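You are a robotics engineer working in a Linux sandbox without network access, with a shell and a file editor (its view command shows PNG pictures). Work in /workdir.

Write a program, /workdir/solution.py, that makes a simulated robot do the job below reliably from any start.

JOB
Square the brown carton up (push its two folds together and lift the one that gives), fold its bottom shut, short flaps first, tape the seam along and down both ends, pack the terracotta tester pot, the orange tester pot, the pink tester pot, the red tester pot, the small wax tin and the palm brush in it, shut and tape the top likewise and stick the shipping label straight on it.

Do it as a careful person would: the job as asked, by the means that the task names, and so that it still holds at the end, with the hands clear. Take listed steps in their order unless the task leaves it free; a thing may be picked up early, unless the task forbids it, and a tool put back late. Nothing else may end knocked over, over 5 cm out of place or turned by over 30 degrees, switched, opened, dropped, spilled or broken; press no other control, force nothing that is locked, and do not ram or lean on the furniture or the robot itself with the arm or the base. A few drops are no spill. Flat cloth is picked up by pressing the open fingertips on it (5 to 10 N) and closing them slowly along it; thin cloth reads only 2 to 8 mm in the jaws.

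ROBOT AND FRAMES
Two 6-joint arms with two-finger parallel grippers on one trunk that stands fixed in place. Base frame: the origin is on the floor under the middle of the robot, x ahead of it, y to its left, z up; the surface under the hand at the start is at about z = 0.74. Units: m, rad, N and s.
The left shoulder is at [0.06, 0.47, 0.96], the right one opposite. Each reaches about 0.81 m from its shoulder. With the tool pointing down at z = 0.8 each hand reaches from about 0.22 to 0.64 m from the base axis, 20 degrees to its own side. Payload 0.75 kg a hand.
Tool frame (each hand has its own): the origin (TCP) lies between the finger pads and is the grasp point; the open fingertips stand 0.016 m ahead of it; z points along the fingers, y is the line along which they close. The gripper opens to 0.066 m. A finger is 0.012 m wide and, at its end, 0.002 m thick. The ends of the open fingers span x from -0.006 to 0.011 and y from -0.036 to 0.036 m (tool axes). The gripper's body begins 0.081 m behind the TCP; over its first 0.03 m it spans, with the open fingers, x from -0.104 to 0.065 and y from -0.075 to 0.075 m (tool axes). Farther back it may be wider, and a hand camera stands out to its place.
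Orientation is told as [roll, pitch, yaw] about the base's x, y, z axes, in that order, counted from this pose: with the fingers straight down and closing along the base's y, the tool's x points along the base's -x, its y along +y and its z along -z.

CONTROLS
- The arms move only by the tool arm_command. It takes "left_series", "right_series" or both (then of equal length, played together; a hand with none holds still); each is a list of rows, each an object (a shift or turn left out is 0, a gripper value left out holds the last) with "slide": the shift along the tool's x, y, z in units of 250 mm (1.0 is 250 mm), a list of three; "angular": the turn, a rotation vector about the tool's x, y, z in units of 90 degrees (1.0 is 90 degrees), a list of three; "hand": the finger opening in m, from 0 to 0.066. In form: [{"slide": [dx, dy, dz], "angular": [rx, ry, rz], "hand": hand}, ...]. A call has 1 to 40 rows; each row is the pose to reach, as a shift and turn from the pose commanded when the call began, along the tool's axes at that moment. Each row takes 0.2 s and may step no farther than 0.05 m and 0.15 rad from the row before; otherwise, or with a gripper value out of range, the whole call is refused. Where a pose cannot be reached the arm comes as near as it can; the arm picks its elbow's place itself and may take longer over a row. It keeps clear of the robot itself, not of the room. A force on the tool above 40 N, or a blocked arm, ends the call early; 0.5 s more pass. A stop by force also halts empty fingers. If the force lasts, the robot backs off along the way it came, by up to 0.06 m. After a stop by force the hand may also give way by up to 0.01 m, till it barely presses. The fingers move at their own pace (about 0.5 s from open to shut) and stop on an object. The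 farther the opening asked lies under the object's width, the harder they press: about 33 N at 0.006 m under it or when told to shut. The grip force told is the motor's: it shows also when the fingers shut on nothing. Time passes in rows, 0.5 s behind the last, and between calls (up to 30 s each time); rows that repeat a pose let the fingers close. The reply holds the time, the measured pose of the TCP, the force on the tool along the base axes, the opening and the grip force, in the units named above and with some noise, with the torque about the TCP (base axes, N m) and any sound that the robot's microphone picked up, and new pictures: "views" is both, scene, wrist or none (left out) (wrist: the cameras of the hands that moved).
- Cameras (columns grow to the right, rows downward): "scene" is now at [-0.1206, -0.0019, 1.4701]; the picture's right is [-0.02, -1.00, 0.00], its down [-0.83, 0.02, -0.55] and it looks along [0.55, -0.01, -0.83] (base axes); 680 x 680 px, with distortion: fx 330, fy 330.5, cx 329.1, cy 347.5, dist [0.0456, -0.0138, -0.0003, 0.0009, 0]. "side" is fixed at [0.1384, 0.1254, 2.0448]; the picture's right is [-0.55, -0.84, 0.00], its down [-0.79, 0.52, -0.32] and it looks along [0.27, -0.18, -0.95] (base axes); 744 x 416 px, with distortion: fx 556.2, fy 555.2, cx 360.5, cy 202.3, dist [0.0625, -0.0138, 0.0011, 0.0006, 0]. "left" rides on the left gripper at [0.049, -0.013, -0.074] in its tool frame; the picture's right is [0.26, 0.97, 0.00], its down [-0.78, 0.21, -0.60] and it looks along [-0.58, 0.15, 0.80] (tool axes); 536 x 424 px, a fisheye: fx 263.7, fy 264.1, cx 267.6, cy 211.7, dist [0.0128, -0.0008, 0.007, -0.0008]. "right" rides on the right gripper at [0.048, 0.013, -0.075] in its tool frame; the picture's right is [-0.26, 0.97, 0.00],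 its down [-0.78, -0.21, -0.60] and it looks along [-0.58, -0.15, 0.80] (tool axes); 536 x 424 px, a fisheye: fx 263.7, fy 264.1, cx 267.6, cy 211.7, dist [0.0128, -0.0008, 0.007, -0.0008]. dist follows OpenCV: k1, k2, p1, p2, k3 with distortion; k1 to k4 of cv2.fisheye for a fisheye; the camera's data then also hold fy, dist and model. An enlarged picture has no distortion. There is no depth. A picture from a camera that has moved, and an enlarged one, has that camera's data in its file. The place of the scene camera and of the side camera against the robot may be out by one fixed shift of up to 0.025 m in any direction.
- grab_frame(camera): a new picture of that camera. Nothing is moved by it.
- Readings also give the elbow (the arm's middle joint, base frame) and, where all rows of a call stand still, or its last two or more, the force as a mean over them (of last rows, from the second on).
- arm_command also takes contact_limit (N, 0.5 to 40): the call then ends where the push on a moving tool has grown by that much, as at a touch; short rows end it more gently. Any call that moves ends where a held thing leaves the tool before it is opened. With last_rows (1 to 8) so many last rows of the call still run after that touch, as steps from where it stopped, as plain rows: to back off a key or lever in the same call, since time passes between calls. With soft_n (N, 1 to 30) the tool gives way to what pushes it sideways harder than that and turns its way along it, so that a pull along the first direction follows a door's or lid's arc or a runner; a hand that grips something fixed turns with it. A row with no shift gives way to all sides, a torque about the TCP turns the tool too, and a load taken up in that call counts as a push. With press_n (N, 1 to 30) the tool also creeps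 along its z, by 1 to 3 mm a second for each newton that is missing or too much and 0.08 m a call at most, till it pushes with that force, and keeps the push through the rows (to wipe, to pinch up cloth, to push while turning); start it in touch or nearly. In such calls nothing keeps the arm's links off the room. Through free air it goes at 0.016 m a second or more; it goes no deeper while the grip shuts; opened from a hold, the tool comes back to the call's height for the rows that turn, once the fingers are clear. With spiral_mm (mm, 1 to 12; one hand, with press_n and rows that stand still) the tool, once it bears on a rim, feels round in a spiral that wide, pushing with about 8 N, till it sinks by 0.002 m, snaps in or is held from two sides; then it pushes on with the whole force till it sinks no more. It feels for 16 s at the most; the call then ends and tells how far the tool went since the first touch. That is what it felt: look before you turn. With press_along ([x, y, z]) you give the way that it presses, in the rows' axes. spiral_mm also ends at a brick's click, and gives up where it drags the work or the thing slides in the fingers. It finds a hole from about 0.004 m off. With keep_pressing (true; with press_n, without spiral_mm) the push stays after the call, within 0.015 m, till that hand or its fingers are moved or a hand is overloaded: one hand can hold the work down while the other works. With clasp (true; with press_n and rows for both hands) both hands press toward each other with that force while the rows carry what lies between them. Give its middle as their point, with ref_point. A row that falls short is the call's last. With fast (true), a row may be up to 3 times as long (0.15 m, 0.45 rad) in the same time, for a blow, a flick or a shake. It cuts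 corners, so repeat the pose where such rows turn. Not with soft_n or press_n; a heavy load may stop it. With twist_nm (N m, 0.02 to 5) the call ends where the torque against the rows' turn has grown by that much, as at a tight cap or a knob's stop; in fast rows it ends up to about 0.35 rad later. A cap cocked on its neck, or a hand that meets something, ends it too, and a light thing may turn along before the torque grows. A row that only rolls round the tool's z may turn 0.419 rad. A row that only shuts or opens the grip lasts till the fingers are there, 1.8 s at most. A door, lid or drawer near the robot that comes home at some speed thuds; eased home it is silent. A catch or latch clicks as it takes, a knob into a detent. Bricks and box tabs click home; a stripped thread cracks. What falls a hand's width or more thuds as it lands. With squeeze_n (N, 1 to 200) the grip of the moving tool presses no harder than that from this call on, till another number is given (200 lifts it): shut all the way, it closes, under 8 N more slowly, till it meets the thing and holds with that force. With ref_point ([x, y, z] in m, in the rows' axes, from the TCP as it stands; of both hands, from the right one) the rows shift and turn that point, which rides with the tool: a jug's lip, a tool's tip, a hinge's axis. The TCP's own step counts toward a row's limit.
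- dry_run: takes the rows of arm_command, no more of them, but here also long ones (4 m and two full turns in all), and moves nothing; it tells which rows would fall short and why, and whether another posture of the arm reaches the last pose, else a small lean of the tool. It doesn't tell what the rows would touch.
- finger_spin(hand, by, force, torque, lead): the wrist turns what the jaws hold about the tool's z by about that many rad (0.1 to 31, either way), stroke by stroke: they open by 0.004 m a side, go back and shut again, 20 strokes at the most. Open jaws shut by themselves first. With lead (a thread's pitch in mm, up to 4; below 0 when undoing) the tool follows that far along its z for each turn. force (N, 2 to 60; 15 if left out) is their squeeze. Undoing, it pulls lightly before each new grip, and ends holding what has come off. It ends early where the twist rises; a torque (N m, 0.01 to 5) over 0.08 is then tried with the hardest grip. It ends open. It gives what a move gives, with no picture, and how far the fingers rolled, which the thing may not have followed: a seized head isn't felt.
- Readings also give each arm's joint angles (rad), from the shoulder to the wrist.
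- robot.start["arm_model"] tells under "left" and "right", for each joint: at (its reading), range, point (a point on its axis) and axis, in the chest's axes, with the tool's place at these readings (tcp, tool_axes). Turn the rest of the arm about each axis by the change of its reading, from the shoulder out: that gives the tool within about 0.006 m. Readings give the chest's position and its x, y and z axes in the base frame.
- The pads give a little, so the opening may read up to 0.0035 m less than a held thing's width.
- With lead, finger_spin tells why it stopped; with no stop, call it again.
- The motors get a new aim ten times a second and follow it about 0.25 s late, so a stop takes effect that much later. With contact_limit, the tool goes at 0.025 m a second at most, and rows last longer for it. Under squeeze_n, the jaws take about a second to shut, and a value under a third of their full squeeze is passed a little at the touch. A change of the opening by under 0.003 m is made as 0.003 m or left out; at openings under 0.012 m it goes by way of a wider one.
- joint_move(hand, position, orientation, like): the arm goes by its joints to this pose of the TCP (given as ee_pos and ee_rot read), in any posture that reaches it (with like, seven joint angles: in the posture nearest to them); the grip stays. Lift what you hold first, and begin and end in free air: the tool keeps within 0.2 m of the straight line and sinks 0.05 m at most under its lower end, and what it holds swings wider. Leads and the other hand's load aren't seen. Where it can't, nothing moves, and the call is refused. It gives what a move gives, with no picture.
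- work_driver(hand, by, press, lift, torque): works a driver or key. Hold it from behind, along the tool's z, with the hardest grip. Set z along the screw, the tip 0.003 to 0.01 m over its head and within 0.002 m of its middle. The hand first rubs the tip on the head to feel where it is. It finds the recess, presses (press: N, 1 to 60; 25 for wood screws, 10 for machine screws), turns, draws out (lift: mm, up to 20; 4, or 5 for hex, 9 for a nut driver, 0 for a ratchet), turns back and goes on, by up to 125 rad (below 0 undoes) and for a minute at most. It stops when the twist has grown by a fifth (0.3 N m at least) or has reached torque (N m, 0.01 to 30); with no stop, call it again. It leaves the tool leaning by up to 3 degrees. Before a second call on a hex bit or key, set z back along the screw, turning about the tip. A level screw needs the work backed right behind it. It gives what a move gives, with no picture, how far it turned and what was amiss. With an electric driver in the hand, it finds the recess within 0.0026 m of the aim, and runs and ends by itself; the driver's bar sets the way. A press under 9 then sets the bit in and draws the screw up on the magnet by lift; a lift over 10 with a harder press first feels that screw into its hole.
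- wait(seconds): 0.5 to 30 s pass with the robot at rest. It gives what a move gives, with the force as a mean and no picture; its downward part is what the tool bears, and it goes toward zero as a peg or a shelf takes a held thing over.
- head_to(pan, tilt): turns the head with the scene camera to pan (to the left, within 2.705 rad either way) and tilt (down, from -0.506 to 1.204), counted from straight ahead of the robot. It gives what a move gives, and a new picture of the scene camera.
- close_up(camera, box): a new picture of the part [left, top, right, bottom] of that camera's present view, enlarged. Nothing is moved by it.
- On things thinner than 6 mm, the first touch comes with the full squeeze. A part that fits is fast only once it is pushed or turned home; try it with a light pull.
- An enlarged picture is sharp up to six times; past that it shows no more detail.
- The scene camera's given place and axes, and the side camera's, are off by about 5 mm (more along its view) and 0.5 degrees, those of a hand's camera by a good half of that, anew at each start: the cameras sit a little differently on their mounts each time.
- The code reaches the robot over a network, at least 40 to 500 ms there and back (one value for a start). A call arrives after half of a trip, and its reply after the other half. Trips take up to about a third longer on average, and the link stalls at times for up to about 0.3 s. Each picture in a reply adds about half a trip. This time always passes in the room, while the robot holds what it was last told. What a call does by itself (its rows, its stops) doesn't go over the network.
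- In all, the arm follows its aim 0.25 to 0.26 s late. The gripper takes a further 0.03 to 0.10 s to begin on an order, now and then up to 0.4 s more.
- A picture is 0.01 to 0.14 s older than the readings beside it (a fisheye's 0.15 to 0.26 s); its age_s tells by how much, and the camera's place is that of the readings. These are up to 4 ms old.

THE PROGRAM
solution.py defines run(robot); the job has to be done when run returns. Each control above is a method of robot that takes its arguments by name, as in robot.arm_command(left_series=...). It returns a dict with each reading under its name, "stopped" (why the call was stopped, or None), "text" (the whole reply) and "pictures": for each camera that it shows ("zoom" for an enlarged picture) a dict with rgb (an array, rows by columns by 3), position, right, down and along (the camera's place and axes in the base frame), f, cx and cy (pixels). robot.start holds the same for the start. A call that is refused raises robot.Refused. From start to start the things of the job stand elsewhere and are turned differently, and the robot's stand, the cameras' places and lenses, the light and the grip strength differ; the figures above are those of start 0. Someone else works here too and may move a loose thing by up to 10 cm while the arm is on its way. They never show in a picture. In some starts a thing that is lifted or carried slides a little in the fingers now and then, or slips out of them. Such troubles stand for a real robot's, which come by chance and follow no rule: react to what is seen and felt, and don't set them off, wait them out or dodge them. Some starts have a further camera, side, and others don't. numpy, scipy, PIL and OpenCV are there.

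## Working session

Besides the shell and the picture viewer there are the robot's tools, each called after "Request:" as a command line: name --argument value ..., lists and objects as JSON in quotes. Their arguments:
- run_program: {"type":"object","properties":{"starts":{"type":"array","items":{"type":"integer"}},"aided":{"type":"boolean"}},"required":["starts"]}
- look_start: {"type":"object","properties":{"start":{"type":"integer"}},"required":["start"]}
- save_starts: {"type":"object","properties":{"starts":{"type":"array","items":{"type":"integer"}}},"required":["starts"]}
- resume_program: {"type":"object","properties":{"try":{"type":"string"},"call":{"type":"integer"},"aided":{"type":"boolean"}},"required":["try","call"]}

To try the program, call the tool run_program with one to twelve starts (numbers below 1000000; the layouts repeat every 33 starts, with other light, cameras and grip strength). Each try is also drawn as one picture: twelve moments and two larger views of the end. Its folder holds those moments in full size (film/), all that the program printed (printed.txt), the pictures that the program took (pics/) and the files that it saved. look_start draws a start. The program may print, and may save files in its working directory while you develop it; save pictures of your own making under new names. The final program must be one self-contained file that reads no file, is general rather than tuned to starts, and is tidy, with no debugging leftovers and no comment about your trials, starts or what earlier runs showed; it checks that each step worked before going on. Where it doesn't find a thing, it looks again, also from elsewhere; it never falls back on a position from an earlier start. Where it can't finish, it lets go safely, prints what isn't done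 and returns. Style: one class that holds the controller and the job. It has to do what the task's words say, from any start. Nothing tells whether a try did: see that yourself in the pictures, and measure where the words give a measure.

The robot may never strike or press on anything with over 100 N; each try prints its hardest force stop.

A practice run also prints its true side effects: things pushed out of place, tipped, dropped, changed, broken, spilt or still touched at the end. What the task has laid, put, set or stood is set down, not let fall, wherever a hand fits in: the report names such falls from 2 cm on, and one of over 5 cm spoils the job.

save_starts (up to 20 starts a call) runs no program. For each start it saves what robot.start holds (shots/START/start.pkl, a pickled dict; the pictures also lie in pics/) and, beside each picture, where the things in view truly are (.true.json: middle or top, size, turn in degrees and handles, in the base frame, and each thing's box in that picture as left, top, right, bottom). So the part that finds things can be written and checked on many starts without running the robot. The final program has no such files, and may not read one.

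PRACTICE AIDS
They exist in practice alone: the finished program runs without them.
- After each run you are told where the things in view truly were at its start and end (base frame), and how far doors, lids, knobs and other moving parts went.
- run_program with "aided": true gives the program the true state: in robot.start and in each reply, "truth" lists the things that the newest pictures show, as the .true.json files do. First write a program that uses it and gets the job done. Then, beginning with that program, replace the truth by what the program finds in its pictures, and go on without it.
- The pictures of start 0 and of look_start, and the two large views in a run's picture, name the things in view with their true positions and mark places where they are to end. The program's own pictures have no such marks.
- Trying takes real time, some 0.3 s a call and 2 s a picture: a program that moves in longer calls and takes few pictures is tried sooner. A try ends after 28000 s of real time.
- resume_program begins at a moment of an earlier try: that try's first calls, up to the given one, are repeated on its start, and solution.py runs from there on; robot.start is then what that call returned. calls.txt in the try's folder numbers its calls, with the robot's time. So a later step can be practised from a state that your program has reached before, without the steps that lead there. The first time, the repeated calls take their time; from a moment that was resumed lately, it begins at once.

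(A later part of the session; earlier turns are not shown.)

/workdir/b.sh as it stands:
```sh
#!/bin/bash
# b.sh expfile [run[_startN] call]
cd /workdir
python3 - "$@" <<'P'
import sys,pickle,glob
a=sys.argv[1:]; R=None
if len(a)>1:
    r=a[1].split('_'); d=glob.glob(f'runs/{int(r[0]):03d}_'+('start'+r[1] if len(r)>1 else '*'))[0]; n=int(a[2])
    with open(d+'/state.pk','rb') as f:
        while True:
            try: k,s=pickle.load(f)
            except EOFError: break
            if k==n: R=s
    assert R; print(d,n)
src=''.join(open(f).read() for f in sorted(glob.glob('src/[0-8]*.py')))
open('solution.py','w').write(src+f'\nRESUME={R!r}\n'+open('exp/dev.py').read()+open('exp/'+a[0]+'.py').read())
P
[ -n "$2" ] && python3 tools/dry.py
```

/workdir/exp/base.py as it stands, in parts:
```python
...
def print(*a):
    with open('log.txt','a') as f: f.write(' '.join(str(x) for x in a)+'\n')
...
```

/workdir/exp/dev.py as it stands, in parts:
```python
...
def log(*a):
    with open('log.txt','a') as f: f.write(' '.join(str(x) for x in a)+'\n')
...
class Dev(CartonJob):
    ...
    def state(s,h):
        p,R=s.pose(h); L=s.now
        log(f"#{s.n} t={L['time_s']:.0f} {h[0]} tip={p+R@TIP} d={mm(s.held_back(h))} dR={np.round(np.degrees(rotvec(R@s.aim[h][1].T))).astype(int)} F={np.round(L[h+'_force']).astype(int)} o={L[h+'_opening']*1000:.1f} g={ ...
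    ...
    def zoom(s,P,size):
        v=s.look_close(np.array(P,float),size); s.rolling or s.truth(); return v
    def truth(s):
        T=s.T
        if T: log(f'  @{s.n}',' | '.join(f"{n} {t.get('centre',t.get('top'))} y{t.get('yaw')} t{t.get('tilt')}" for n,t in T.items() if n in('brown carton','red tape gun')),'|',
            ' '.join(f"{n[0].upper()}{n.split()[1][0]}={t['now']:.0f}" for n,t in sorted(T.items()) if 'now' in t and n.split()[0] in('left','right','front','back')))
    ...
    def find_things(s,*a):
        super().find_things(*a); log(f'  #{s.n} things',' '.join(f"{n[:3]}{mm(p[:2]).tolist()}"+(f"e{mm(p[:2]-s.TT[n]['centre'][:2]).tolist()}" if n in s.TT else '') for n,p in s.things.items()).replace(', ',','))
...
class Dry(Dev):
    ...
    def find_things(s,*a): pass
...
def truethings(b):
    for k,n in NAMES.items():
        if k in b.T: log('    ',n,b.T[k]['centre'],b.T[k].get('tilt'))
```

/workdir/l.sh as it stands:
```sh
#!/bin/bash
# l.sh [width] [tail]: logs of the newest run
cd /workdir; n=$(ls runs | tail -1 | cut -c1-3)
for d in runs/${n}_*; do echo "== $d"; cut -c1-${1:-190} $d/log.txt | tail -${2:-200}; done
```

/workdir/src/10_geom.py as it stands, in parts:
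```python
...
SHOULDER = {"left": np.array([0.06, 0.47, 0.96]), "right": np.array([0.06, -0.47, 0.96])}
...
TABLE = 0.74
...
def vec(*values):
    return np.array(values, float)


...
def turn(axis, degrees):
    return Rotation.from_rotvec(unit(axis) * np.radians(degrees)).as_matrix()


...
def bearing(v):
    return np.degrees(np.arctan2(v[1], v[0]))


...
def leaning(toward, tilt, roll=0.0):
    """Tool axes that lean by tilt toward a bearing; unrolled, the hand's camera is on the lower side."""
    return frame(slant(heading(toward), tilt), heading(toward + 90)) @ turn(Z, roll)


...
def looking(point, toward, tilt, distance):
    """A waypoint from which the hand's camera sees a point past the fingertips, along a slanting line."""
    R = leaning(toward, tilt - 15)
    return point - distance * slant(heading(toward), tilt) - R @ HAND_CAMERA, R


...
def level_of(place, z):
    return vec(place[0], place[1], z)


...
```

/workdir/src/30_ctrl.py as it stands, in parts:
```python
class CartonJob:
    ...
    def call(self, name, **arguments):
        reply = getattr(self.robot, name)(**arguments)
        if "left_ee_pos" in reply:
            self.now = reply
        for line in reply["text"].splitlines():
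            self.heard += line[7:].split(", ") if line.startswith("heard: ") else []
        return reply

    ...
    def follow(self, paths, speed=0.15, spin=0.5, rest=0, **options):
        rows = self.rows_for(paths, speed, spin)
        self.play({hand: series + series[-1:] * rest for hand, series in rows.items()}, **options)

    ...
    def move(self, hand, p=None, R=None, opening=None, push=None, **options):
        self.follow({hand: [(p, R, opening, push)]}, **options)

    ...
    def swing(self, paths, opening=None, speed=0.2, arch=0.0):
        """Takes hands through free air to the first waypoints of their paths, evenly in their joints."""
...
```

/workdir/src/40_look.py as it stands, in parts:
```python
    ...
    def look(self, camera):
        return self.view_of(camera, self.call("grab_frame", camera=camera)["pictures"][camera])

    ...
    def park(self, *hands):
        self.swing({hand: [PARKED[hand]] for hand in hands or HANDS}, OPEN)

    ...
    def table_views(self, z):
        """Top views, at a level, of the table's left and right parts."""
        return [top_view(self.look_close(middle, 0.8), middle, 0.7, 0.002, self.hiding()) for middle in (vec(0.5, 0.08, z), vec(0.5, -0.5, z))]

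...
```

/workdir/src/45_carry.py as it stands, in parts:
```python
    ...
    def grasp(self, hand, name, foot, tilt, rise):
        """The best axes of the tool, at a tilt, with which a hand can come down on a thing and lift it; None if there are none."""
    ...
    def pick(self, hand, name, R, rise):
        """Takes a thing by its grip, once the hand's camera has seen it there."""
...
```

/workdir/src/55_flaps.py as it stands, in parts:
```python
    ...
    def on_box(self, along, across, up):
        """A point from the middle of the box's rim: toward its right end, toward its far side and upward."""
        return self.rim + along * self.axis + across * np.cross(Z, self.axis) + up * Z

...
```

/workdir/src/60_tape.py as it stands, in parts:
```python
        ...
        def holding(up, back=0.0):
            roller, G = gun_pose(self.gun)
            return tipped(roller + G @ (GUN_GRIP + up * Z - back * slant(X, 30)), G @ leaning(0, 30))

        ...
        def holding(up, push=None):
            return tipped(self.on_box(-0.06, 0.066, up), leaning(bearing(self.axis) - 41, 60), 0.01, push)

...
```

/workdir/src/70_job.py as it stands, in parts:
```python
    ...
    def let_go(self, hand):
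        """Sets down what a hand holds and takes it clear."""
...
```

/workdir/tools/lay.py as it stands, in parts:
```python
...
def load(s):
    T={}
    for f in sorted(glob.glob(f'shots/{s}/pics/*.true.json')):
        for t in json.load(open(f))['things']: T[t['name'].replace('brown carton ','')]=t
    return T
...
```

View /workdir/runs/089_start8/film.png

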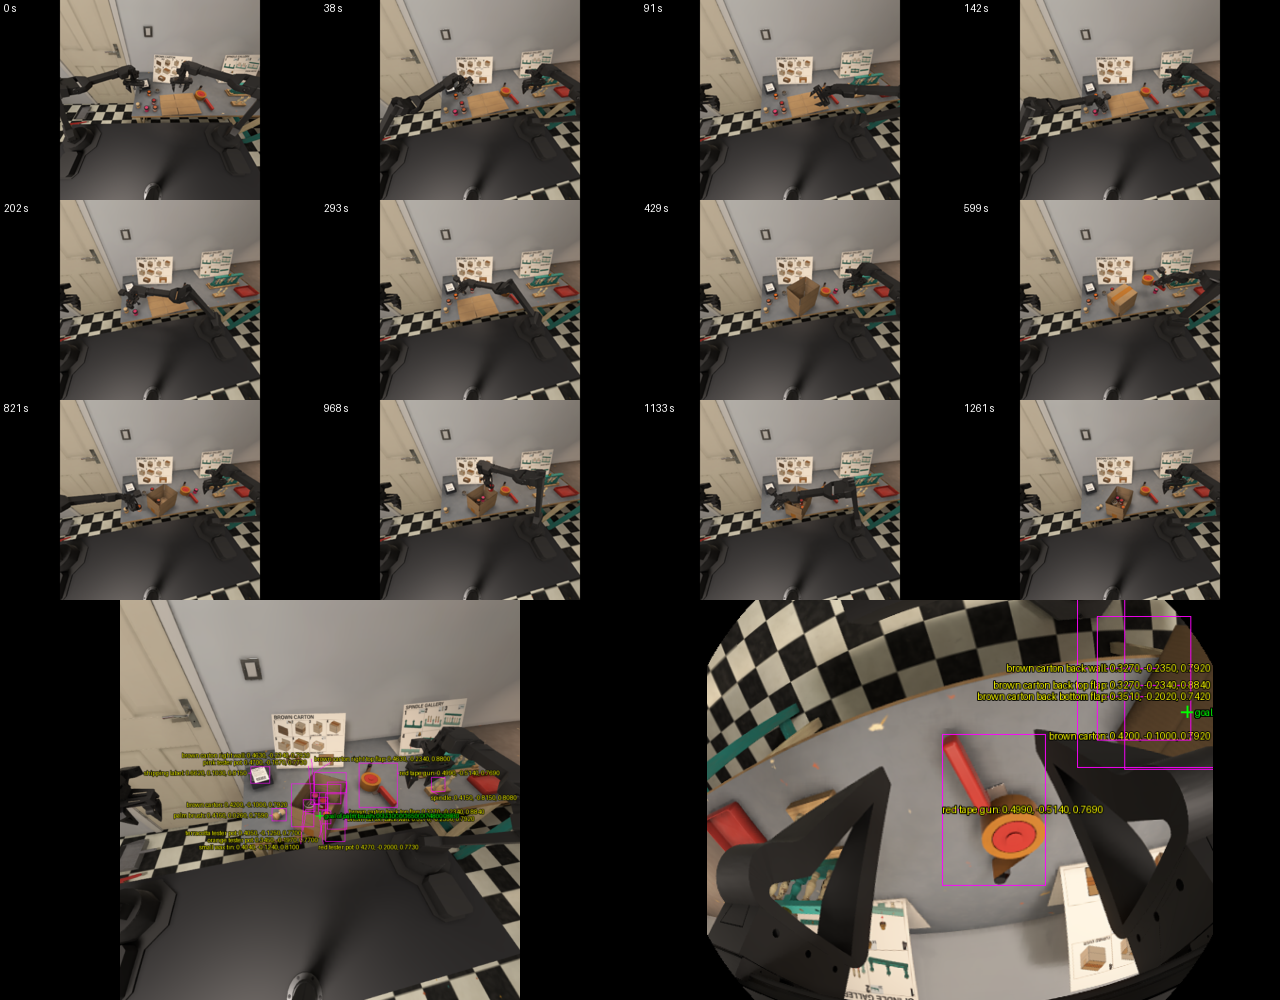

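```bash
cd /workdir && cat > tmp/q.py <<'E'
import pickle,sys,numpy as np
d=sys.argv[1]; name=sys.argv[2]; lo,hi=int(sys.argv[3]),int(sys.argv[4])
f=open(d+'/truth.pk','rb')
while True:
    try: n,T=pickle.load(f)
    except EOFError: break
    if lo<=n<=hi:
        for k,t in T.items():
            if name in k: print(n,k,t['centre'],t.get('tilt'),t.get('yaw'))
f=open(d+'/state.pk','rb')
while True:
    try: n,s=pickle.load(f)
    except EOFError: break
    if lo<=n<=hi and len(sys.argv)>5:
        s=pickle.loads(s); h=sys.argv[5]; print(n,np.round(s['aim'][h][0],3),s['heard'][-1:],s['carried'] and s['carried'][:2])
E
python3 tmp/q.py runs/089_start8 brush 555 600 | uniq -f1; sed -n 426,434p runs/089_start8/calls.txt | cut -c1-150;  sed -n 566,587p runs/089_start8/calls.txt | cut -c1-120; ls runs/089_start8/pics | tail -90 | head -30 | tr '\n' ' '
```

```text
559 palm brush [0.394, 0.152, 0.771] 0 -111.0
586 palm brush [0.416, 0.026, 0.759] 92 38.0
426 844.8 s grab_frame
427 845.9 s arm_command
428 846.9 s arm_command
429 848.0 s arm_command
430 849.8 s arm_command
431 850.8 s arm_command
432 853.3 s arm_command
433 854.0 s arm_command
434 854.8 s arm_command
566 1096.0 s arm_command
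567 1097.0 s arm_command
568 1098.2 s arm_command
569 1100.3 s arm_command
570 1101.5 s arm_command
571 1102.7 s arm_command
572 1104.9 s arm_command
573 1105.6 s joint_move
574 1106.6 s arm_command
575 1108.0 s arm_command
576 1109.0 s arm_command
577 1110.3 s arm_command
578 1111.7 s arm_command
579 1113.2 s arm_command
580 1118.0 s arm_command
581 1118.8 s joint_move
582 1125.1 s arm_command
583 1125.9 s joint_move
584 1127.5 s arm_command
585 1128.4 s arm_command
586 1128.5 s grab_frame
587 1129.4 s arm_command
446_zoom.json 446_zoom.png 451_left.json 451_left.png 473_right.json 473_right.png 489_zoom.json 489_zoom.png 490_zoom.json 490_zoom.png 491_zoom.json 491_zoom.png 492_zoom.json 492_zoom.png 493_zoom.json 493_zoom.png 494_zoom.json 494_zoom.png 495_zoom.json 495_zoom.png 500_right.json 500_right.png 522_right.json 522_right.png 541_right.json 541_right.png 559_zoom.json 559_zoom.png 560_zoom.json 560_zoom.png 
```

```bash
cd /workdir && ls runs/089_start8/pics/*.png | sed 's/.*\///' | awk -F_ '$1>=585 && $1<=665' | tr '\n' ' '; python3 - <<'E'
import pickle,numpy as np
f=open('runs/089_start8/state.pk','rb')
while True:
    try: n,s=pickle.load(f)
    except EOFError: break
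    if n in(565,569,572,574,577,578,579,580,582,584,586):
        s=pickle.loads(s); print(n,*[(np.round(s['aim'][h][0],3),np.round(s['aim'][h][1][:,2],2)) for h in('left','right')],s['things'].get('palm brush'))
E
sed -n 1,12p tools/m.py | cut -c1-200
```

```text
585_zoom.png 586_zoom.png 587_zoom.png 588_zoom.png 593_right.png 611_zoom.png 612_zoom.png 617_left.png 638_right.png 648_zoom.png 649_zoom.png 650_zoom.png 655_right.png 664_zoom.png 665_zoom.png 565 (array([0.393, 0.153, 0.845]), array([ 0.19, -0.18, -0.97])) (array([ 0.28, -0.52,  1.  ]), array([-0., -0., -1.])) [0.39120216 0.15423071 0.74      ]
569 (array([0.393, 0.156, 0.785]), array([ 0.19, -0.18, -0.97])) (array([ 0.28, -0.52,  1.  ]), array([-0., -0., -1.])) [0.39120216 0.15423071 0.74      ]
572 (array([0.331, 0.028, 0.875]), array([ 0.14, -0.22, -0.97])) (array([ 0.28, -0.52,  1.  ]), array([-0., -0., -1.])) [0.39120216 0.15423071 0.74      ]
574 (array([0.331, 0.028, 0.875]), array([ 0.14, -0.22, -0.97])) (array([ 0.28, -0.52,  1.  ]), array([-0., -0., -1.])) [0.39120216 0.15423071 0.74      ]
577 (array([0.331, 0.028, 0.787]), array([ 0.14, -0.22, -0.97])) (array([ 0.28, -0.52,  1.  ]), array([-0., -0., -1.])) [0.39120216 0.15423071 0.74      ]
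578 (array([0.331, 0.028, 0.787]), array([ 0.14, -0.22, -0.97])) (array([ 0.28, -0.52,  1.  ]), array([-0., -0., -1.])) [0.39120216 0.15423071 0.74      ]
579 (array([0.331, 0.028, 0.875]), array([ 0.14, -0.22, -0.97])) (array([ 0.28, -0.52,  1.  ]), array([-0., -0., -1.])) [0.33 0.03 0.74]
580 (array([0.3 , 0.42, 1.  ]), array([ 0., -0., -1.])) (array([ 0.28, -0.52,  1.  ]), array([-0., -0., -1.])) [0.33 0.03 0.74]
582 (array([0.3 , 0.42, 1.  ]), array([ 0., -0., -1.])) (array([0.33 , 0.03 , 0.987]), array([ 0.36,  0.35, -0.87])) [0.33 0.03 0.74]
584 (array([0.3 , 0.42, 1.  ]), array([ 0., -0., -1.])) (array([0.33 , 0.03 , 0.845]), array([ 0.36,  0.35, -0.87])) [0.33 0.03 0.74]
586 (array([0.3 , 0.42, 1.  ]), array([ 0., -0., -1.])) (array([0.33 , 0.03 , 0.845]), array([ 0.36,  0.35, -0.87])) [0.33 0.03 0.74]
#!/usr/bin/env python3
"""m.py RUN [ids...] [-c cols] [-s size] : montage of pictures -> tmp/m.png"""
import sys,glob,cv2,numpy as np,os
a=sys.argv[1:]; cols=3; size=520; out='tmp/m.png'; kind=''
for f in('-c','-s','-o','-k'):
    if f in a:
        i=a.index(f); v=a[i+1]; del a[i:i+2]
        if f=='-c': cols=int(v)
        elif f=='-s': size=int(v)
        elif f=='-k': kind=v
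        else: out=v
d=sorted(glob.glob('runs/*'))[-1] if a[0]=='last' else glob.glob(f'runs/{int(a[0]):03d}_*')[0]
```

```bash
cd /workdir && grep -l "left the tool" runs/*/log.txt; grep -h -B3 "left the tool" runs/0[78]*/log.txt | cut -c1-130 | grep -v "!!" | head -30; grep -c "not where" runs/0{79,8}*/log.txt | grep -v ":0" | tr '\n' ' '; python3 tmp/q.py runs/089_start8 orange 400 447 | uniq -f1
```

```text
runs/071_start22/log.txt
runs/073_start22/log.txt
runs/089_start8/log.txt
  box [ 0.399 -0.194  0.843] -58.8 moved [0. 0. 0.] n 4
put left palm brush [0.34 0.06 0.74] 0.0352
#296 t=649 l tip=[0.356 0.305 0.862] d=[0 0 0] dR=[0 0 0] F=[ 0 -2  0] o=6.7 g=0
    ['heard: thud', 'stopped in row 1 (left hand): the held thing left the tool; the commanded pose is now the measured one']
--
  box [ 0.399 -0.194  0.843] -58.8 moved [0. 0. 0.] n 4
put left terracotta pot [0.34 0.06 0.74] 0.0442
#347 t=754 r tip=[0.341 0.064 0.903] d=[0 0 0] dR=[0 0 0] F=[2 0 0] o=7.6 g=0
    ['stopped in row 6 (right hand): the held thing left the tool; the commanded pose is now the measured one']
--
  box [ 0.401 -0.194  0.843] -60.1 moved [0. 1. 0.] n 4
  @242 brown carton [0.471, -0.151, 0.792] y-60.0 t90 | Bt=90 Bw=91 Ft=90 Lb=90 Lt=90 Lw=89 Rt=90
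#250 t=564 r tip=[ 0.474 -0.442  0.815] d=[0 0 0] dR=[0 0 0] F=[1 0 1] o=0.0 g=23
    ["right hand out of reach, approached as far as the arm can: row 5 (row 5: the arm can't take that pose from this posture; sho
--
  #97 confirm [-3 -1] q 0.83 err [-4  2]
#115 t=194 real=148 > pick right pink pot 0.09
  #120 confirm [-2  0] q 0.83 err [-4  1]
   #126 ['stopped in row 1 (right hand): the held thing left the tool; the commanded pose is now the measured one']
--
  #405 confirm [-1  2] q 0.86 err [-4  5]
#421 t=835 real=710 > pick right orange pot 0.202
  #426 confirm [-3 -4] q 0.82 err [-5  2]
   #432 ['stopped in row 4 (right hand): the held thing left the tool; the commanded pose is now the measured one']
runs/088_start1/log.txt:1 runs/089_start0/log.txt:1 runs/089_start3/log.txt:6 runs/089_start8/log.txt:6 400 orange tester pot [0.559, 0.05, 0.766] 0 -17.0
426 orange tester pot [0.332, 0.024, 0.766] 0 -66.0
441 orange tester pot [0.328, 0.012, 0.766] 0 -67.0
```

```bash
cd /workdir && cat src/25_fit.py
```

```text
# ---------------------------------------------------------------------- fitting models to pictures
# A model is a list of convex parts (points, colour); later parts cover earlier ones.

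def cylinder(radius, low, high, middle=(0.0, 0.0)):
    return np.array([(middle[0] + radius * cos(a), middle[1] + radius * sin(a), z) for a in range(0, 360, 15) for z in (low, high)])


def cuboid(*spans):
    return np.array(list(itertools.product(*spans)))


def placed(parts, p, R):
    return [(p + points @ R.T, colour) for points, colour in parts]


def flat_parts(place):
    half, rim = (LENGTH + WIDTH) / 2, HEIGHT / 2 + FLAP
    layers = [cuboid((-half, -0.03), (-rim, rim), (0, 2 * CARD)), cuboid((-0.03, half), (-rim, rim), (CARD, FLAT_TOP))]
    return placed([(points, "card") for points in layers], level_of(place, TABLE), turn(Z, place[2]))


def carton_parts(skew, upper, lower):
    """Walls that lean by skew, and the flaps (near, right, far, left) at both ends, turned inward by their angles."""
    corners = [vec(along * (LENGTH / 2 + CARD) + across * WIDTH / 2 * sin(skew), across * (WIDTH / 2 * cos(skew) + CARD), 0)
               for along, across in ((-1, -1), (1, -1), (1, 1), (-1, 1))]
    parts = []
    for a, b, *angles in zip(corners, corners[1:] + corners[:1], upper, lower):
        way = unit(b - a)
        inward = np.cross(Z, way)
        parts.append(np.array([corner + up * HEIGHT / 2 * Z for corner in (a, b) for up in (-1, 1)]))
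        for up, angle in zip((1, -1), angles):
            out, under = up * Z * cos(angle) + inward * sin(angle), inward * cos(angle) - up * Z * sin(angle)
            parts.append(np.array([corner + up * HEIGHT / 2 * Z + CARD / 2 * (inward + side * under) + reach * out
                                   for corner in (a + 0.005 * way, b - 0.005 * way) for reach in (0, FLAP) for side in (-1, 1)]))
    return [(points, "card") for points in parts]


def thing_parts(name, place, floor=TABLE):
    return [(level_of(place, floor) + cylinder(*shape), colour) for *shape, colour in THINGS[name].rings]


def gun_parts(roller, G):
    run = np.array([(x, y, z) for x, y in ((-0.057, 0.082), (-0.011, -0.005)) for z in (-0.024, 0.024)])
    return placed([(cuboid((-0.294, -0.169), (0.0245, 0.0445), (-0.016, 0.016)), "red"),
                   (np.r_[cylinder(ROLLER, -0.026, 0.026), cuboid((-0.0145,), (0.0245,), (-0.026, 0.026))], "any"), (run, "tape"),
                   (cylinder(ROLLER, -0.024, 0.024), "tape"), (cylinder(ROLLER, 0.026, 0.026), "black"),
                   (cylinder(0.054, -0.024, 0.024, GUN_ROLL), "tape"), (cylinder(0.038, 0.024, 0.024, GUN_ROLL), "red")], roller, G)


def label_parts(middle, yaw):
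    return placed([(cuboid(*(np.outer(LABEL, (-0.5, 0.5))), (0,)), "paper")], middle, turn(Z, yaw))


def feeder_parts(place):
    middle = level_of(place, LABEL_LEVEL)
    return placed([(cuboid(*FEEDER), "dark")], middle, turn(Z, place[2])) + label_parts(middle, place[2])


def gun_pose(place):
    """The roller's middle and the axes of the gun that lies with the middle of its grip and its heading as given."""
    G = turn(Z, place[2])
    return level_of(place, GUN_LEVEL) - G @ (GUN_GRIP * (1, 1, 0)), G


def arm_parts(hand, q, opening):
    """The hand and the links of an arm, a little larger than they are."""
    p, R, joints, _ = arm_chain(hand, q)
    parts = [cuboid(*(np.array(part) + (-0.006, 0.006))) for part in HAND_PARTS + HAND_STRUTS]
    parts += [np.r_[cuboid((-0.005, 0.014), side * (opening / 2 + vec(-0.004, 0.008)), (0.021,)),
                    cuboid((-0.033, 0.033), side * (opening / 2 + vec(-0.004, 0.032)), (-0.05, -0.085))] for side in (-1, 1)]
    ball = cuboid(*[(-0.042, 0.042)] * 3)
    links = [(np.r_[a + ball, b + ball], "any") for a, b in zip(joints[1:3], joints[2:4])]
    return placed([(points, "any") for points in parts], p, R) + links


def top_view(view, middle, size, step, hidden=()):
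    """What a camera in the view's place would see straight down: where each colour shows, a half where that is unknown."""
    grid = level_grid(middle[0] - size / 2, middle[0] + size / 2, middle[1] - size / 2, middle[1] + size / 2, middle[2], step)
    corner = (view["p"] - grid[0, 0]) / step
    top = {"p": view["p"], "R": np.stack([Y, X, -Z], axis=1), "f": corner[2], "cx": corner[1], "cy": corner[0], "grid": grid, "step": step}
    tone = (sample(smooth(view), project(view, grid)) + 1) / view["table"]
    known = top["known"] = np.isfinite(tone[..., 0]) & ((grid - view["p"]) @ view["R"][:, 2] > 0)
    for mask in painted(top, hidden).values():
        known &= mask == 0
    tone = np.nan_to_num(tone, nan=1.0)
    total = tone.sum(axis=-1)
    light, warm, green = total / 3, (tone[..., 0] - tone[..., 2]) / total, (1.5 * tone[..., 1]) / total - 0.5
    bare = light[known & (np.abs(warm) < 0.05) & (light > 0.5) & (light < 1.5)]
    top["tones"] = np.stack([light / (np.percentile(bare, 70) if len(bare) > known.size / 20 else 1.0), warm, green], axis=-1)
    top["seen"] = {colour: np.where(known, cv2.inRange(top["tones"], *np.array(ranges, float).T) / 255, 0.5).astype(np.float32)
                   for colour, ranges in COLOURS.items()}
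    return top


def painted(top, parts):
    """For each colour of a model, the mask of where it shows in a top view."""
    colours = sorted({colour for _, colour in parts})
    labels = np.zeros(top["known"].shape, np.uint8)
    for points, colour in parts:
        below = np.c_[points[:, :2], np.minimum(points[:, 2], top["p"][2] - 0.01)]
        outline = cv2.convexHull(np.clip(16 * project(top, below), -3e5, 3e5).astype(np.int32))
        cv2.fillConvexPoly(labels, outline, colours.index(colour) + 1, shift=4)
    return {colour: (labels == k + 1).astype(np.float32) for k, colour in enumerate(colours)}


def widened(top, mask):
    return cv2.dilate(mask, np.ones((2 * int(0.012 / top["step"]) + 1,) * 2))


def weighted(top, parts, known=1.0):
    """For each telling colour of a model, weights that set where it should show against a band round that."""
    masks = painted(top, parts)
    telling, weights = 1 - masks.pop("any", 0), {}
    area = max(sum(np.sum(mask * known) for mask in masks.values()), sum(mask.sum() for mask in masks.values()) / 3, 1)
    for colour, mask in masks.items():
        inside, band = known * mask, known * (telling * widened(top, mask) - mask)
        weights[colour] = (inside - band * inside.sum() / (band.sum() + 1)) / area
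    return weights


def agreement(top, parts):
    """How well the visible part of a model agrees with a top view: 1 at best, 0 where nothing stands out."""
    return sum(np.sum(top["seen"][colour] * weight) for colour, weight in weighted(top, parts, top["known"]).items())


def search(top, model, guesses, on_table=False):
    """Shifts each guess (x and y first) to where it agrees best with a top view; gives the best score and its guess."""
    def spread(colour, weight):
        return cv2.filter2D(top["seen"][colour], -1, weight, anchor=anchor[::-1].tolist(), borderType=cv2.BORDER_REPLICATE)

    found = []
    for guess in guesses:
        anchor = np.round((guess[:2] - top["grid"][0, 0, :2]) / top["step"]).astype(int)
        score = sum(spread(*entry) for entry in weighted(top, model(guess)).items())
        if on_table:
            shape = sum(painted(top, model(guess)).values())
            band = widened(top, shape) - shape
            score *= np.minimum(spread("table", band / band.sum()) / 0.6, 1)
        found.append((score.max(), np.r_[top["grid"].reshape(-1, 3)[score.argmax(), :2], guess[2:]]))
    return max(found, key=lambda entry: entry[0])


def fit(tops, model, guess, spread, blurs=(8, 6, 4, 4, 3, 2, 2)):
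    """Refines a model's parameters on top views, from coarse to fine; spread is how far each may be off."""
    colours = sorted({colour for _, colour in model(guess)} & set(COLOURS))

    def flatten(pictures, blur):
        return np.concatenate([cv2.GaussianBlur(cv2.resize(picture[colour] * top["known"], None, fx=1 / blur, fy=1 / blur,
                                                           interpolation=cv2.INTER_AREA), (0, 0), 0.8).ravel()
                               for top, picture in zip(tops, pictures) for colour in colours])

    def drawn(x, blur):
        parts = model(guess + x * spread)
        return flatten([painted(top, parts) for top in tops], blur)

    x, spread = np.zeros(len(guess)), np.array(spread)
    for blur in blurs:
        slopes = np.array([drawn(x + d, blur) - drawn(x - d, blur) for d in 0.1 * np.eye(len(x))]) / 0.2
        miss = drawn(x, blur) - flatten([top["seen"] for top in tops], blur)
        x -= np.linalg.solve(slopes @ slopes.T + np.eye(len(x)), slopes @ miss + x)
    return guess + x * spread, np.mean([agreement(top, model(guess + x * spread)) for top in tops])


def find_flat(view, hidden):
    """The flat carton's middle and the heading from its low fold to its raised one; None if it isn't in view."""
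    middle = vec(0.5, -0.2, TABLE + 0.01)
    score, place = search(top_view(view, middle, 1.2, 0.005, hidden), flat_parts, [vec(*middle[:2], yaw) for yaw in range(-180, 0, 5)])
    place, quality = fit([top_view(view, level_of(place, middle[2]), 0.52, 0.0013, hidden)], flat_parts, place, (0.02, 0.02, 8))
    axes, along, across = turn(Z, place[2]), np.arange(-0.05, 0.0501, 0.001), np.r_[-0.12:-0.06:0.005, 0.06:0.12:0.005]
    strips = level_of(place, TABLE + FLAT_TOP) + along[:, None, None] * axes[:, 0] + across[None, :, None] * axes[:, 1]
    light = np.nan_to_num(sample(smooth(view), project(view, strips))).sum(axis=-1).mean(axis=1)
    slots = cv2.blur(light[None], (25, 1))[0] - cv2.blur(light[None], (5, 1))[0]
    place[2] += 180 * (slots[along > 0.02].max() > slots[along < -0.02].max())
    return place if quality > 0.6 else None
```

```bash
cd /workdir && cat src/50_square.py
```

```text
    # ------------------------------------------------------------------ squaring the carton up

    def tip_of(self, hand):
        p, R = self.pose(hand)
        return p + R @ TIP

    def flat_way(self, place):
        """The ground that the flat carton sweeps on its way to a place, with that where the box is worked on, as blocks."""
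        way = [self.flat + t * vec(*(place - self.flat)[:2], wrap(place[2] - self.flat[2])) for t in np.linspace(0.15, 1, 7)]
        return [block(at, 1.0, 0, ((LENGTH + WIDTH) / 2, HEIGHT / 2 + FLAP), heading(at[2])) for at in way]

    def rate_place(self, place):
        """What speaks against squaring the carton at a place, and the things that are in the way of it."""
        left, right, corner = fold_holds(place)
        paths = {"left": [left(-0.012, 0.1), left(-0.012, 0), left(SHOVE, 0.01, 50)],
                 "right": [right(0.392, 0.1), right(0.39, 0), corner(55, 0), corner(95, 0, slid=SHOVE), corner(133, 0, slid=SHOVE, tilt=0)]}
        pinch = [wall_hold(1, level_of(place + 0.03 * heading(place[2]), TABLE + WIDTH / 2), heading(place[2]), 0, 0.02)]
        reach = min(max([-1] + [path_margin(hand, q, path) for q in postures(hand, *path[0][:2])])
                    for hand, path in [*paths.items(), ("right", pinch)])
        if reach < 0.05:
            return np.inf, []
        lowest = [left(-0.012, 0), left(0.03, 0.009, 30), left(0.06, 0.009, 38), right(0.39, 0)]
        hands = np.concatenate([hand_points(*waypoint[:2], 0.04) for waypoint in lowest])
        way = self.flat_way(place)
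        outlines = np.concatenate([outline(ground) for ground in way])
        room = min(clearance(np.r_[hands, outlines], self.fixtures()), max(outline(way[0])[:, 0].max(), 0.6) + 0.01 - outlines[:, 0].max())
        names = [name for name, foot in self.things.items() if clearance(hands, [self.standing(name)]) < 0.016
                 or clearance(foot[None], way + WORK_GROUND) < THINGS[name].width / 2 + 0.025]
        return len(names) + abs(place[2] + 72) / 15 + 5 * max(0.2 - reach, 0) + 400 * max(0.01 - room, 0) + 20 * max(0.35 - left(0, 0)[0][0], 0), names

    def make_room(self):
        """Chooses where to square the carton, takes the things out of the way and drags it there."""
        self.find_flat()
        self.find_things()
        places = [vec(*(vec(x, y, 0) + (LENGTH + WIDTH) / 2 * heading(yaw))[:2], yaw)
                  for x in np.arange(0.32, 0.41, 0.02) for y in np.arange(-0.1, 0.07, 0.015) for yaw in (-64, -72, -80)]
        place = min(places, key=lambda place: self.rate_place(place)[0] + np.linalg.norm((place - self.flat)[:2]))
        zones = [(*ground[:3], 0.055, 1.0) for ground in self.flat_way(place) + WORK_GROUND]
        zones += [block(place - 0.235 * heading(place[2]), 1.0, 0.095), block(place + 0.22 * heading(place[2]), 1.0, 0.11),
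                  block(self.gun - 0.04 * heading(self.gun[2]), 1.0, 0.11)]
        for name in sorted(self.rate_place(place)[1], key=lambda name: self.things[name][1]):
            spots = self.free_spots(name, zones)
            self.shift_thing(name, sorted(spots, key=lambda spot: np.linalg.norm(spot - self.things[name])))
        self.move_flat(place)

    def move_flat(self, place):
        """Drags and turns the flat carton by turns, so that it keeps to the straight way."""
        start, angle = self.flat, wrap(place[2] - self.flat[2])
        for _ in range(16):
            self.find_flat()
            left = wrap(place[2] - self.flat[2])
            behind = np.clip((abs(left) - 16) / max(abs(angle), 1), 0, 1)
            shift = level_of(place + behind * (start - place) - self.flat, 0)
            if np.linalg.norm(shift) > (0.03 if abs(left) > 3 else 0.008):
                self.drag_flat(shift)
            elif abs(left) > 3:
                self.turn_flat(np.clip(left, -16, 16))
            else:
                return
            self.park("right")
        raise RuntimeError("the flat carton didn't follow the hand")

    def drag_flat(self, shift):
        """The right fingertips press on the flat carton's middle and slide it."""
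        def right(t, up, push=None):
            return tipped(level_of(self.flat, TABLE + FLAT_TOP + up) + t * shift, TOOL_DOWN, 0.01, push)

        self.approach({"right": [right(0, 0.1), right(0, 0.01)]}, 0.01)
        self.follow({"right": [right(0, 0, -6 * Z), right(0, 0, 2.5 * unit(shift) - 6 * Z), right(1, 0), right(1, 0),
                               right(1, 0, -6 * Z), right(1, 0.01, 0), right(1, 0.06)]}, speed=0.05)

    def turn_flat(self, angle):
        """The right fingertips push the flat carton's edge near one end, so that it turns about a point near the other."""
        def pushes(end, tilt):
            side, axes = -end * np.sign(angle), turn(Z, self.flat[2])
            pivot = level_of(self.flat, TABLE) - end * 0.09 * axes[:, 0]
            return [reaching("right", pivot + turn(Z, t * angle * (1 if end > 0 else 0.55)) @ axes @ vec(end * 0.23, side * (HEIGHT / 2 + FLAP + gap), up), tilt, 0.0)
                    for t, gap, up in ((0, 0.022, 0.1), (0, 0.02, 0.002), (0, 0.004, 0.002), (0.5, 0.004, 0.002),
                                       (1, 0.004, 0.002), (1, 0.015, 0.003), (1, 0.018, 0.06))]

        def rating(path):
            points = np.concatenate([hand_points(*waypoint[:2], 0.0) for waypoint in path[1:5]])
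            room = clearance(points, [PLATFORM] + self.fixtures() + [self.standing(name) for name in self.things])
            return min(self.posture_for("right", path)[0], 5 * room, 0.63 - path[1][0][0], 0.1)

        path = max((pushes(end, tilt) for tilt in (5, 20, 35) for end in (1, -1)), key=rating)
        self.approach({"right": path[:2]}, 0.0, speed=0.1)
        self.follow({"right": path[2:]}, speed=0.05)

    def open_carton(self, poke):
        """Pushes the folds together, lifts the raised one, and bends the walls past square so that they stay."""
        def on_top(angle, push, up=0.0):
            return corner(angle, 0, -0.003 - up, SHOVE, push=-push * Z, tilt=-3)

        left, right, corner = fold_holds(self.flat)
        self.swing({"left": [left(-0.012, 0.1), left(-0.01, 0), left(SHOVE, 0, 50)],
                    "right": [right(0.392, 0.1), right(0.38, 0), right(0.33, 0.16), right(0.22, 0.12)]}, 0.03)
        self.check_flat()
        self.follow({"left": [left(-0.012, 0.02), left(-0.01, 0.003)], "right": [right(0.39, 0.02), right(0.388, 0.004)]}, speed=0.08)
        self.follow({"left": [left(-0.01, 0.001, push=-3 * Z)], "right": [right(0.388, 0.001, push=-3 * Z)]}, speed=0.03)
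        floor = self.tip_of("left")[2] - TABLE
        level = self.tip_of("right")[2] - TABLE - abs(self.pose("right")[1][2, 1]) * 0.015 + poke
        corner = fold_holds(self.flat, level)[2]
        self.follow({"left": [left(-0.01, floor, push=0), left(-0.004, floor)],
                     "right": [right(0.388, level, push=0), right(0.381, level)]}, speed=0.03)
        self.follow({"left": [left(0.004, floor)], "right": [corner(2, 0.042)]}, speed=0.04)
        self.follow({"right": [corner(9, 0.042), corner(16, 0.03), corner(24, 0.018), corner(35, 0.008), corner(45, 0.006)]}, speed=0.04)
        if (self.tip_of("right") - self.tip_of("left")) @ heading(self.flat[2]) > 0.353:
            self.follow({"right": [corner(angle, -0.004) for angle in (35, 20, 2)] + [right(0.395, level), right(0.395, 0.1)]}, speed=0.04)
            raise RuntimeError("the folds didn't give")
        self.follow({"left": [left(slid - 0.002, floor + rise, tilt) for slid, rise, tilt in
                              ((0.004, 0, 20), (0, 0.009, 22), (0.03, 0.009, 30), (0.06, 0.009, 38), (0.09, 0.009, 46), (SHOVE, 0.009, 50))],
                     "right": [corner(angle, 0.004, down, slid) for angle, down, slid in
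                               ((55, 0.002, 0), (56, 0.002, 0), (66, 0.004, 0.03), (76, 0.006, 0.06), (86, 0.006, 0.09), (95, 0.006, SHOVE))]},
                    speed=0.05)
        self.follow({"right": [corner(100, 0.004, 0.006, SHOVE, push=-6 * Z), on_top(100, 7)]})
        self.follow({"left": [left(SHOVE - 0.04, 0.02, 50), left(SHOVE - 0.06, 0.08, 45), left(SHOVE - 0.16, 0.2, 20)]})
        self.follow({"right": [on_top(110, 6), on_top(120, 4), on_top(127, 3), on_top(133, 2.5)]}, speed=0.05)
        self.call("wait", seconds=30)
        self.follow({"right": [on_top(125, 0), on_top(115, 0), on_top(105, 0, 0.004), on_top(100, 0, 0.06)]}, speed=0.05)
        self.rim, self.axis = level_of(self.flat + 0.03 * heading(self.flat[2]), TABLE), heading(self.flat[2])
        self.park()

    # ------------------------------------------------------------------ turning the carton

    def lay_down(self, to_centre, to_axis):
        """Clasps the box between level fingertips, off its middle so that its weight helps, and lays it on its far side."""
        def clasp(side, at, axis, angle, gap=0.0, push=CLASP, tilt=88):
            R = turn(axis, angle) @ leaning(bearing(-side * axis), tilt)
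            spot = at + turn(axis, angle) @ (0.008 * Z - 0.057 * np.cross(Z, axis))
            return tipped(spot + side * axis * (LENGTH / 2 + CARD + gap), R, 0.024, -side * axis * push)

        def midway(t):
            at = centre + t * (to_centre - centre)
            return vec(at[0], at[1], TABLE + 0.18), unit(self.axis + t * (to_axis - self.axis)), -75 * t

        centre = self.on_box(0, 0, -HEIGHT / 2)
        stages = [(0.15, [(centre + 0.1 * Z, self.axis, 0, 0.04, 0, 70), (centre, self.axis, 0, 0.02, 0)]),
                  (0.04, [(centre, self.axis, 0, 0, 0), (centre, self.axis, 0)]),
                  (0.08, [*(midway(t) for t in np.linspace(0, 1, 7)), (to_centre + 0.03 * Z, to_axis, -75)]),
                  (0.04, [(to_centre, to_axis, -85)]),
                  (0.04, [(to_centre, to_axis, -90, 0, 0), (to_centre, to_axis, -90, 0.025, 0)]),
                  (0.15, [(to_centre + 0.1 * Z, to_axis, -90, 0.04, 0)])]
        paths = {hand: [clasp(side, *step) for _, stage in stages for step in stage] for hand, side in zip(HANDS, (-1, 1))}
        self.swing(paths, 0.024)
        for speed, stage in stages:
            self.follow({hand: [path.pop(0) for _ in stage] for hand, path in paths.items()}, speed=speed, spin=0.4)

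    def stand_up(self, centre, along, to_centre, to_along):
        """Pinches the upper wall of the lying carton from its near end and stands it with that end up."""
        def midway(t):
            at = centre + t * (to_centre - centre)
            return vec(at[0], at[1], TABLE + 0.17), unit(along + t * (to_along - along)), -90 * t

        def stages(lean):
            return [(0.15, [(centre + 0.1 * Z, along, 0, 0.115, 0.04, lean), (centre, along, 0, 0.11, 0.04, lean)]),
                    (0.08, [(centre, along, 0, 0.04, 0.04, lean / 2), (centre, along)]),
                    (0.1, [*(midway(t) for t in np.linspace(0, 1, 7)), (to_centre + 0.015 * Z, to_along, -90)]),
                    (0.03, [(to_centre, to_along, -90)]),
                    (0.1, [(to_centre, to_along, -90, 0.05, 0.03, 15), (to_centre, to_along, -90, 0.11, 0.03, 28)])]

        path = self.best_of("right", [[wall_hold(roll, *step) for _, stage in stages(lean) for step in stage]
                                      for lean in (0, -10, -20) for roll in (1, -1)])
        self.swing({"right": path}, 0.04)
        for number, (speed, stage) in enumerate(stages(0)):
            self.follow({"right": [path.pop(0) for _ in stage]}, speed=speed)
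            if number in (1, 3):
                self.grip("right", 0.0 if number == 1 else 0.03)
```

```bash
cd /workdir && grep -n -A8 "> stand_up" runs/089_start0/log.txt | tail -9 | cut -c1-200; cat > exp/e65.py <<'E'
def script(b):
    b.find_things()
    rise=.2
    def drop(name,to,up):
        hand='right' if b.grasp('right',name,b.things[name],30,rise) is not None else 'left'
        R=b.grasp(hand,name,b.things[name],30,rise if hand=='right' else .15)
        if R is None: return log('no grasp',name)
        b.pick(hand,name,R,rise if hand=='right' else .15)
        if to is not None and hand=='right':
            b.swing({hand:[b.holding(name,to,leaning(bearing(b.axis)+90,30),rise)]})
        else: b.move(hand,b.aim[hand][0]+vec(0,0,up-.15),b.aim[hand][1]@turn(Y,-12))
        p=b.aim[hand][0]; b.follow({hand:[(p+vec(.02,0,0),None,.066),(p+vec(.06,0,0),None)]},speed=.12,squeeze_n=200); b.carried=None; del b.things[name]
        b.call('wait',seconds=3); b.park(); b.zoom(p*(1,1,0)+TABLE*Z,.5); log(name,'from',p); truethings(b)
    for name in list(b.things):
        try: drop(name,level_of(b.on_box(-.04 if name[0] in 'p' else .03,0,0),TABLE) if name in('terracotta pot','palm brush','wax tin') else None,.14)
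        except RuntimeError as e: log(e); b.let_go('left'); b.let_go('right')
    b.table_views(TABLE)
    for hand,pt,tilt in(('right',level_of(b.rim,TABLE),5),('right',vec(.56,-.15,TABLE),15),('left',vec(.45,.1,TABLE),15)):
        b.swing({hand:[looking(pt,bearing(pt-SHOULDER[hand]),tilt,.34)]}); b.look(hand); b.park(hand)
E
```

```text
66:#411 t=912 real=732 > stand_up [ 0.449 -0.144  0.823] [ 0.314 -0.949  0.   ] [ 0.395 -0.19   0.793] [ 0.515 -0.857  0.   ]
67-  #425 box [ 0.399 -0.191  0.843] -58.7 q 0.97 skew 0.1 [1 6 3 0] err 4 3 0 0.6 n2
68-  @425 brown carton [0.463, -0.144, 0.792] y-59.0 t90 | red tape gun [0.472, -0.551, 0.769] y-9.0 t0 | Bt=1 Bw=91 Rb=90 Rt=0 Rw=89
69-  #433 things red[290,-612]e[3,-1] ora[450,138]e[1,-5] pin[551,127]e[1,-5] ter[395,88]e[2,-4] wax[474,-647]e[3,-1] pal[284,84]e[1,-5]
70-#433 t=950 real=767 > pick right terracotta pot 0.202
71-  #438 confirm [2 1] q 0.77 err [ 4 -4]
72-#456 t=995 real=811 > pick left orange pot 0.09
73-  #461 confirm [3 3] q 0.87 err [ 4 -2]
74-#477 t=1041 real=839 > pick right orange pot 0.202
```

```bash
cd /workdir && ./b.sh e65 89_0 425 | tail -3 | cut -c1-250
```

```text
runs/089_start0 425
DRY t=193 ok
```

Request:
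resume_program --try "089_start0" --call 425 --aided true

```text
start 0: the program ran to its end; ended at 1176 s after 135 calls; force stops 0; side effects: kit brush was dropped, not set down; kit red was dropped, not set down; kit wax was dropped, not set down; kit orange was dropped, not set down; kit pink was dropped, not set down; orange tester pot was let fall 13 cm into its place; picture: runs/100_start0/film.png
truly, at the start (base frame, m): terracotta tester pot middle [0.328, -0.081, 0.766], turned -155.0 degrees; brown carton inside top [0.508, -0.178, 0.823], turned -100.0 degrees; orange tester pot middle [0.449, 0.143, 0.766], turned 113.0 degrees; pink tester pot middle [0.291, -0.003, 0.766], turned -177.0 degrees; red tester pot middle [0.373, 0.012, 0.766], turned 157.0 degrees; small wax tin middle [0.462, 0.035, 0.754], turned -81.0 degrees; palm brush middle [0.319, -0.188, 0.771], turned 37.0 degrees; shipping label middle [0.61, 0.033, 0.815], turned -78.0 degrees; brown carton back bottom flap middle [0.435, -0.327, 0.751], turned to 0.0 degrees (shut 90.0, open 0.0); brown carton left bottom flap middle [0.471, -0.141, 0.748], turned to 0.0 degrees (shut 90.0, open 0.0); brown carton front bottom flap middle [0.462, -0.17, 0.742], turned to 0.0 degrees (shut 90.0, open 0.0); brown carton right bottom flap middle [0.433, -0.357, 0.745], turned to -0.0 degrees (shut 90.0, open 0.0); label feeder middle [0.636, 0.038, 0.777], turned -78.0 degrees; brown carton back wall middle [0.525, -0.343, 0.751], turned to 178.0 degrees (shut 90.0, open 0.0); brown carton left wall middle [0.557, -0.156, 0.748], turned to 2.0 degrees (shut 90.0, open 0.0); brown carton back top flap middle [0.615, -0.358, 0.751], turned to 0.0 degrees (shut 90.0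, open 0.0)
truly, at the end (base frame, m): brown carton middle [0.463, -0.144, 0.792], turned -59.0 degrees; terracotta tester pot middle [0.319, 0.06, 0.762], turned -112.0 degrees; brown carton inside top [0.393, -0.186, 0.748], turned -59.0 degrees; orange tester pot middle [0.46, 0.077, 0.762], turned 180.0 degrees; pink tester pot middle [0.556, 0.137, 0.766], turned 178.0 degrees; red tester pot middle [0.308, -0.682, 0.762], turned 16.0 degrees; small wax tin middle [0.415, -0.213, 0.761], turned -113.0 degrees; palm brush middle [0.428, -0.166, 0.762], turned 131.0 degrees; shipping label middle [0.61, 0.033, 0.815], turned -78.0 degrees; brown carton back top flap middle [0.325, -0.23, 0.884], turned to 1.2 degrees (shut 90.0, open 0.0); brown carton right top flap middle [0.451, -0.284, 0.88], turned to 0.0 degrees (shut 90.0, open 0.0); red tape gun middle [0.472, -0.551, 0.769], turned -9.0 degrees; brown carton back wall middle [0.324, -0.231, 0.792], turned to 91.4 degrees (shut 90.0, open 0.0); brown carton right wall middle [0.451, -0.284, 0.792], turned to 88.6 degrees (shut 90.0, open 0.0); brown carton right bottom flap middle [0.429, -0.249, 0.746], turned to 89.8 degrees (shut 90.0, open 0.0); spindle middle [0.365, -0.865, 0.808], turned -90.0 degrees
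truly, parts that move: brown carton back bottom flap turns from 90 (shut) to 0 (open) degrees: 0 at the start, 0 to 90.3 on the way, 90.1 at the end; brown carton left bottom flap turns from 90 (shut) to 0 (open) degrees: 0 at the start, 0 to 104 on the way, 89.8 at the end; brown carton front bottom flap turns from 90 (shut) to 0 (open) degrees: 0 at the start, 0 to 90.3 on the way, 90.1 at the end; brown carton right bottom flap turns from 90 (shut) to 0 (open) degrees: -0 at the start, -0 to 101 on the way, 89.8 at the end; brown carton back wall turns from 90 (shut) to 0 (open) degrees: 178 at the start, 45 to 178 on the way, 91.4 at the end; brown carton left wall turns from 90 (shut) to 0 (open) degrees: 2 at the start, 2 to 135 on the way, 88.6 at the end; brown carton back top flap turns from 90 (shut) to 0 (open) degrees: 0 at the start, 0 to 3.2 on the way, 1.2 at the end; brown carton left top flap turns from 90 (shut) to 0 (open) degrees: 0 at the start, 0 to 0.4 on the way, 0.3 at the end
```

```bash
cd /workdir && ./l.sh 150 | grep -v "t0$\| 0$" | tail -40; ls runs/100*/pics/*.png | tail -12 | sed 's/.*\///' | tr '\n' ' '
```

```text
red pot from [ 0.289 -0.611  0.982]
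     red pot [0.308, -0.682, 0.762] 88
#452 t=986 real=28 > pick left orange pot 0.15
  #457 confirm [4 3] q 0.87 err [ 5 -2]
   #465 heard ['thud']
  @471 brown carton [0.463, -0.144, 0.792] y-59.0 t90 | red tape gun [0.472, -0.551, 0.769] y-9.0 t0 | Bt=1 Bw=91 Rb=90 Rt=0 Rw=89
orange pot from [0.454 0.141 0.932]
     orange pot [0.46, 0.077, 0.762] 88
     red pot [0.308, -0.682, 0.762] 88
#471 t=1016 real=46 > pick left pink pot 0.15
  #476 confirm [4 2] q 0.79 err [ 5 -2]
   #484 heard ['thud']
  @490 brown carton [0.463, -0.144, 0.792] y-59.0 t90 | red tape gun [0.472, -0.551, 0.769] y-9.0 t0 | Bb=90 Bt=1 Bw=91 Ft=0 Rb=90
pink pot from [0.555 0.13  0.932]
     orange pot [0.46, 0.077, 0.762] 88
     red pot [0.308, -0.682, 0.762] 88
#490 t=1046 real=65 > pick right terracotta pot 0.2
  confirm q -0.04
#495 !! pick: the terracotta pot is not where it was
the terracotta pot is not where it was
#495 t=1057 real=72 > let_go left
#499 t=1061 real=73 > let_go right
#503 t=1073 real=80 > pick right wax tin 0.2
  #508 confirm [-3 -4] q 0.71 err [-1 -4]
   #517 heard ['thud']
  @523 brown carton [0.463, -0.144, 0.792] y-59.0 t90 | red tape gun [0.472, -0.551, 0.769] y-9.0 t0 | Bt=1 Bw=91 Rb=90 Rt=0 Rw=89
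wax tin from [ 0.414 -0.217  0.969]
     orange pot [0.46, 0.077, 0.762] 88
     red pot [0.308, -0.682, 0.762] 88
     wax tin [0.413, -0.211, 0.761] 9
#523 t=1107 real=107 > pick right palm brush 0.2
  #528 confirm [2 1] q 0.83 err [ 3 -4]
   #537 heard ['thud']
  @543 brown carton [0.463, -0.144, 0.792] y-59.0 t90 | red tape gun [0.472, -0.551, 0.769] y-9.0 t0 | Bt=1 Bw=91 Rb=90 Rt=0 Rw=89
palm brush from [ 0.378 -0.157  0.985]
     terracotta pot [0.319, 0.06, 0.762] 88
     orange pot [0.46, 0.077, 0.762] 88
     red pot [0.308, -0.682, 0.762] 88
     palm brush [0.428, -0.166, 0.762] 93
end #560 t=1176 real=153
529_left.png 544_zoom.png 549_right.png 562_right.png 578_zoom.png 583_right.png 598_zoom.png 599_zoom.png 600_zoom.png 603_right.png 609_right.png 614_left.png 
```

```bash
cd /workdir && python3 tmp/q.py runs/100_start0 terra 425 560 | uniq -f1; grep -B2 -A6 "not where" runs/089_start0/log.txt | cut -c1-170; python3 tools/m.py last 578 598 599 603 609 614 -c 3 -s 560
```

```text
426 terracotta tester pot [0.393, 0.092, 0.766] 0 -110.0
495 terracotta tester pot [0.33, 0.054, 0.766] 0 -111.0
543 terracotta tester pot [0.319, 0.06, 0.762] 88 -112.0
#501 t=1094 real=889 > pick left pink pot 0.09
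  confirm q -0.02
#506 !! pick: the pink pot is not where it was
#506 t=1115 real=899 > let_go left
#510 t=1124 real=903 > let_go right
  #520 things red[290,-612]e[3,-1] pin[488,90]e[1,-4] wax[474,-647]e[3,-1] pal[284,84]e[1,-5]
#524 t=1132 real=925 > pick left pink pot 0.09
  #529 confirm [2 3] q 0.88 err [ 3 -1]
#545 t=1179 real=952 > pick right pink pot 0.202
runs/100_start0 6
```

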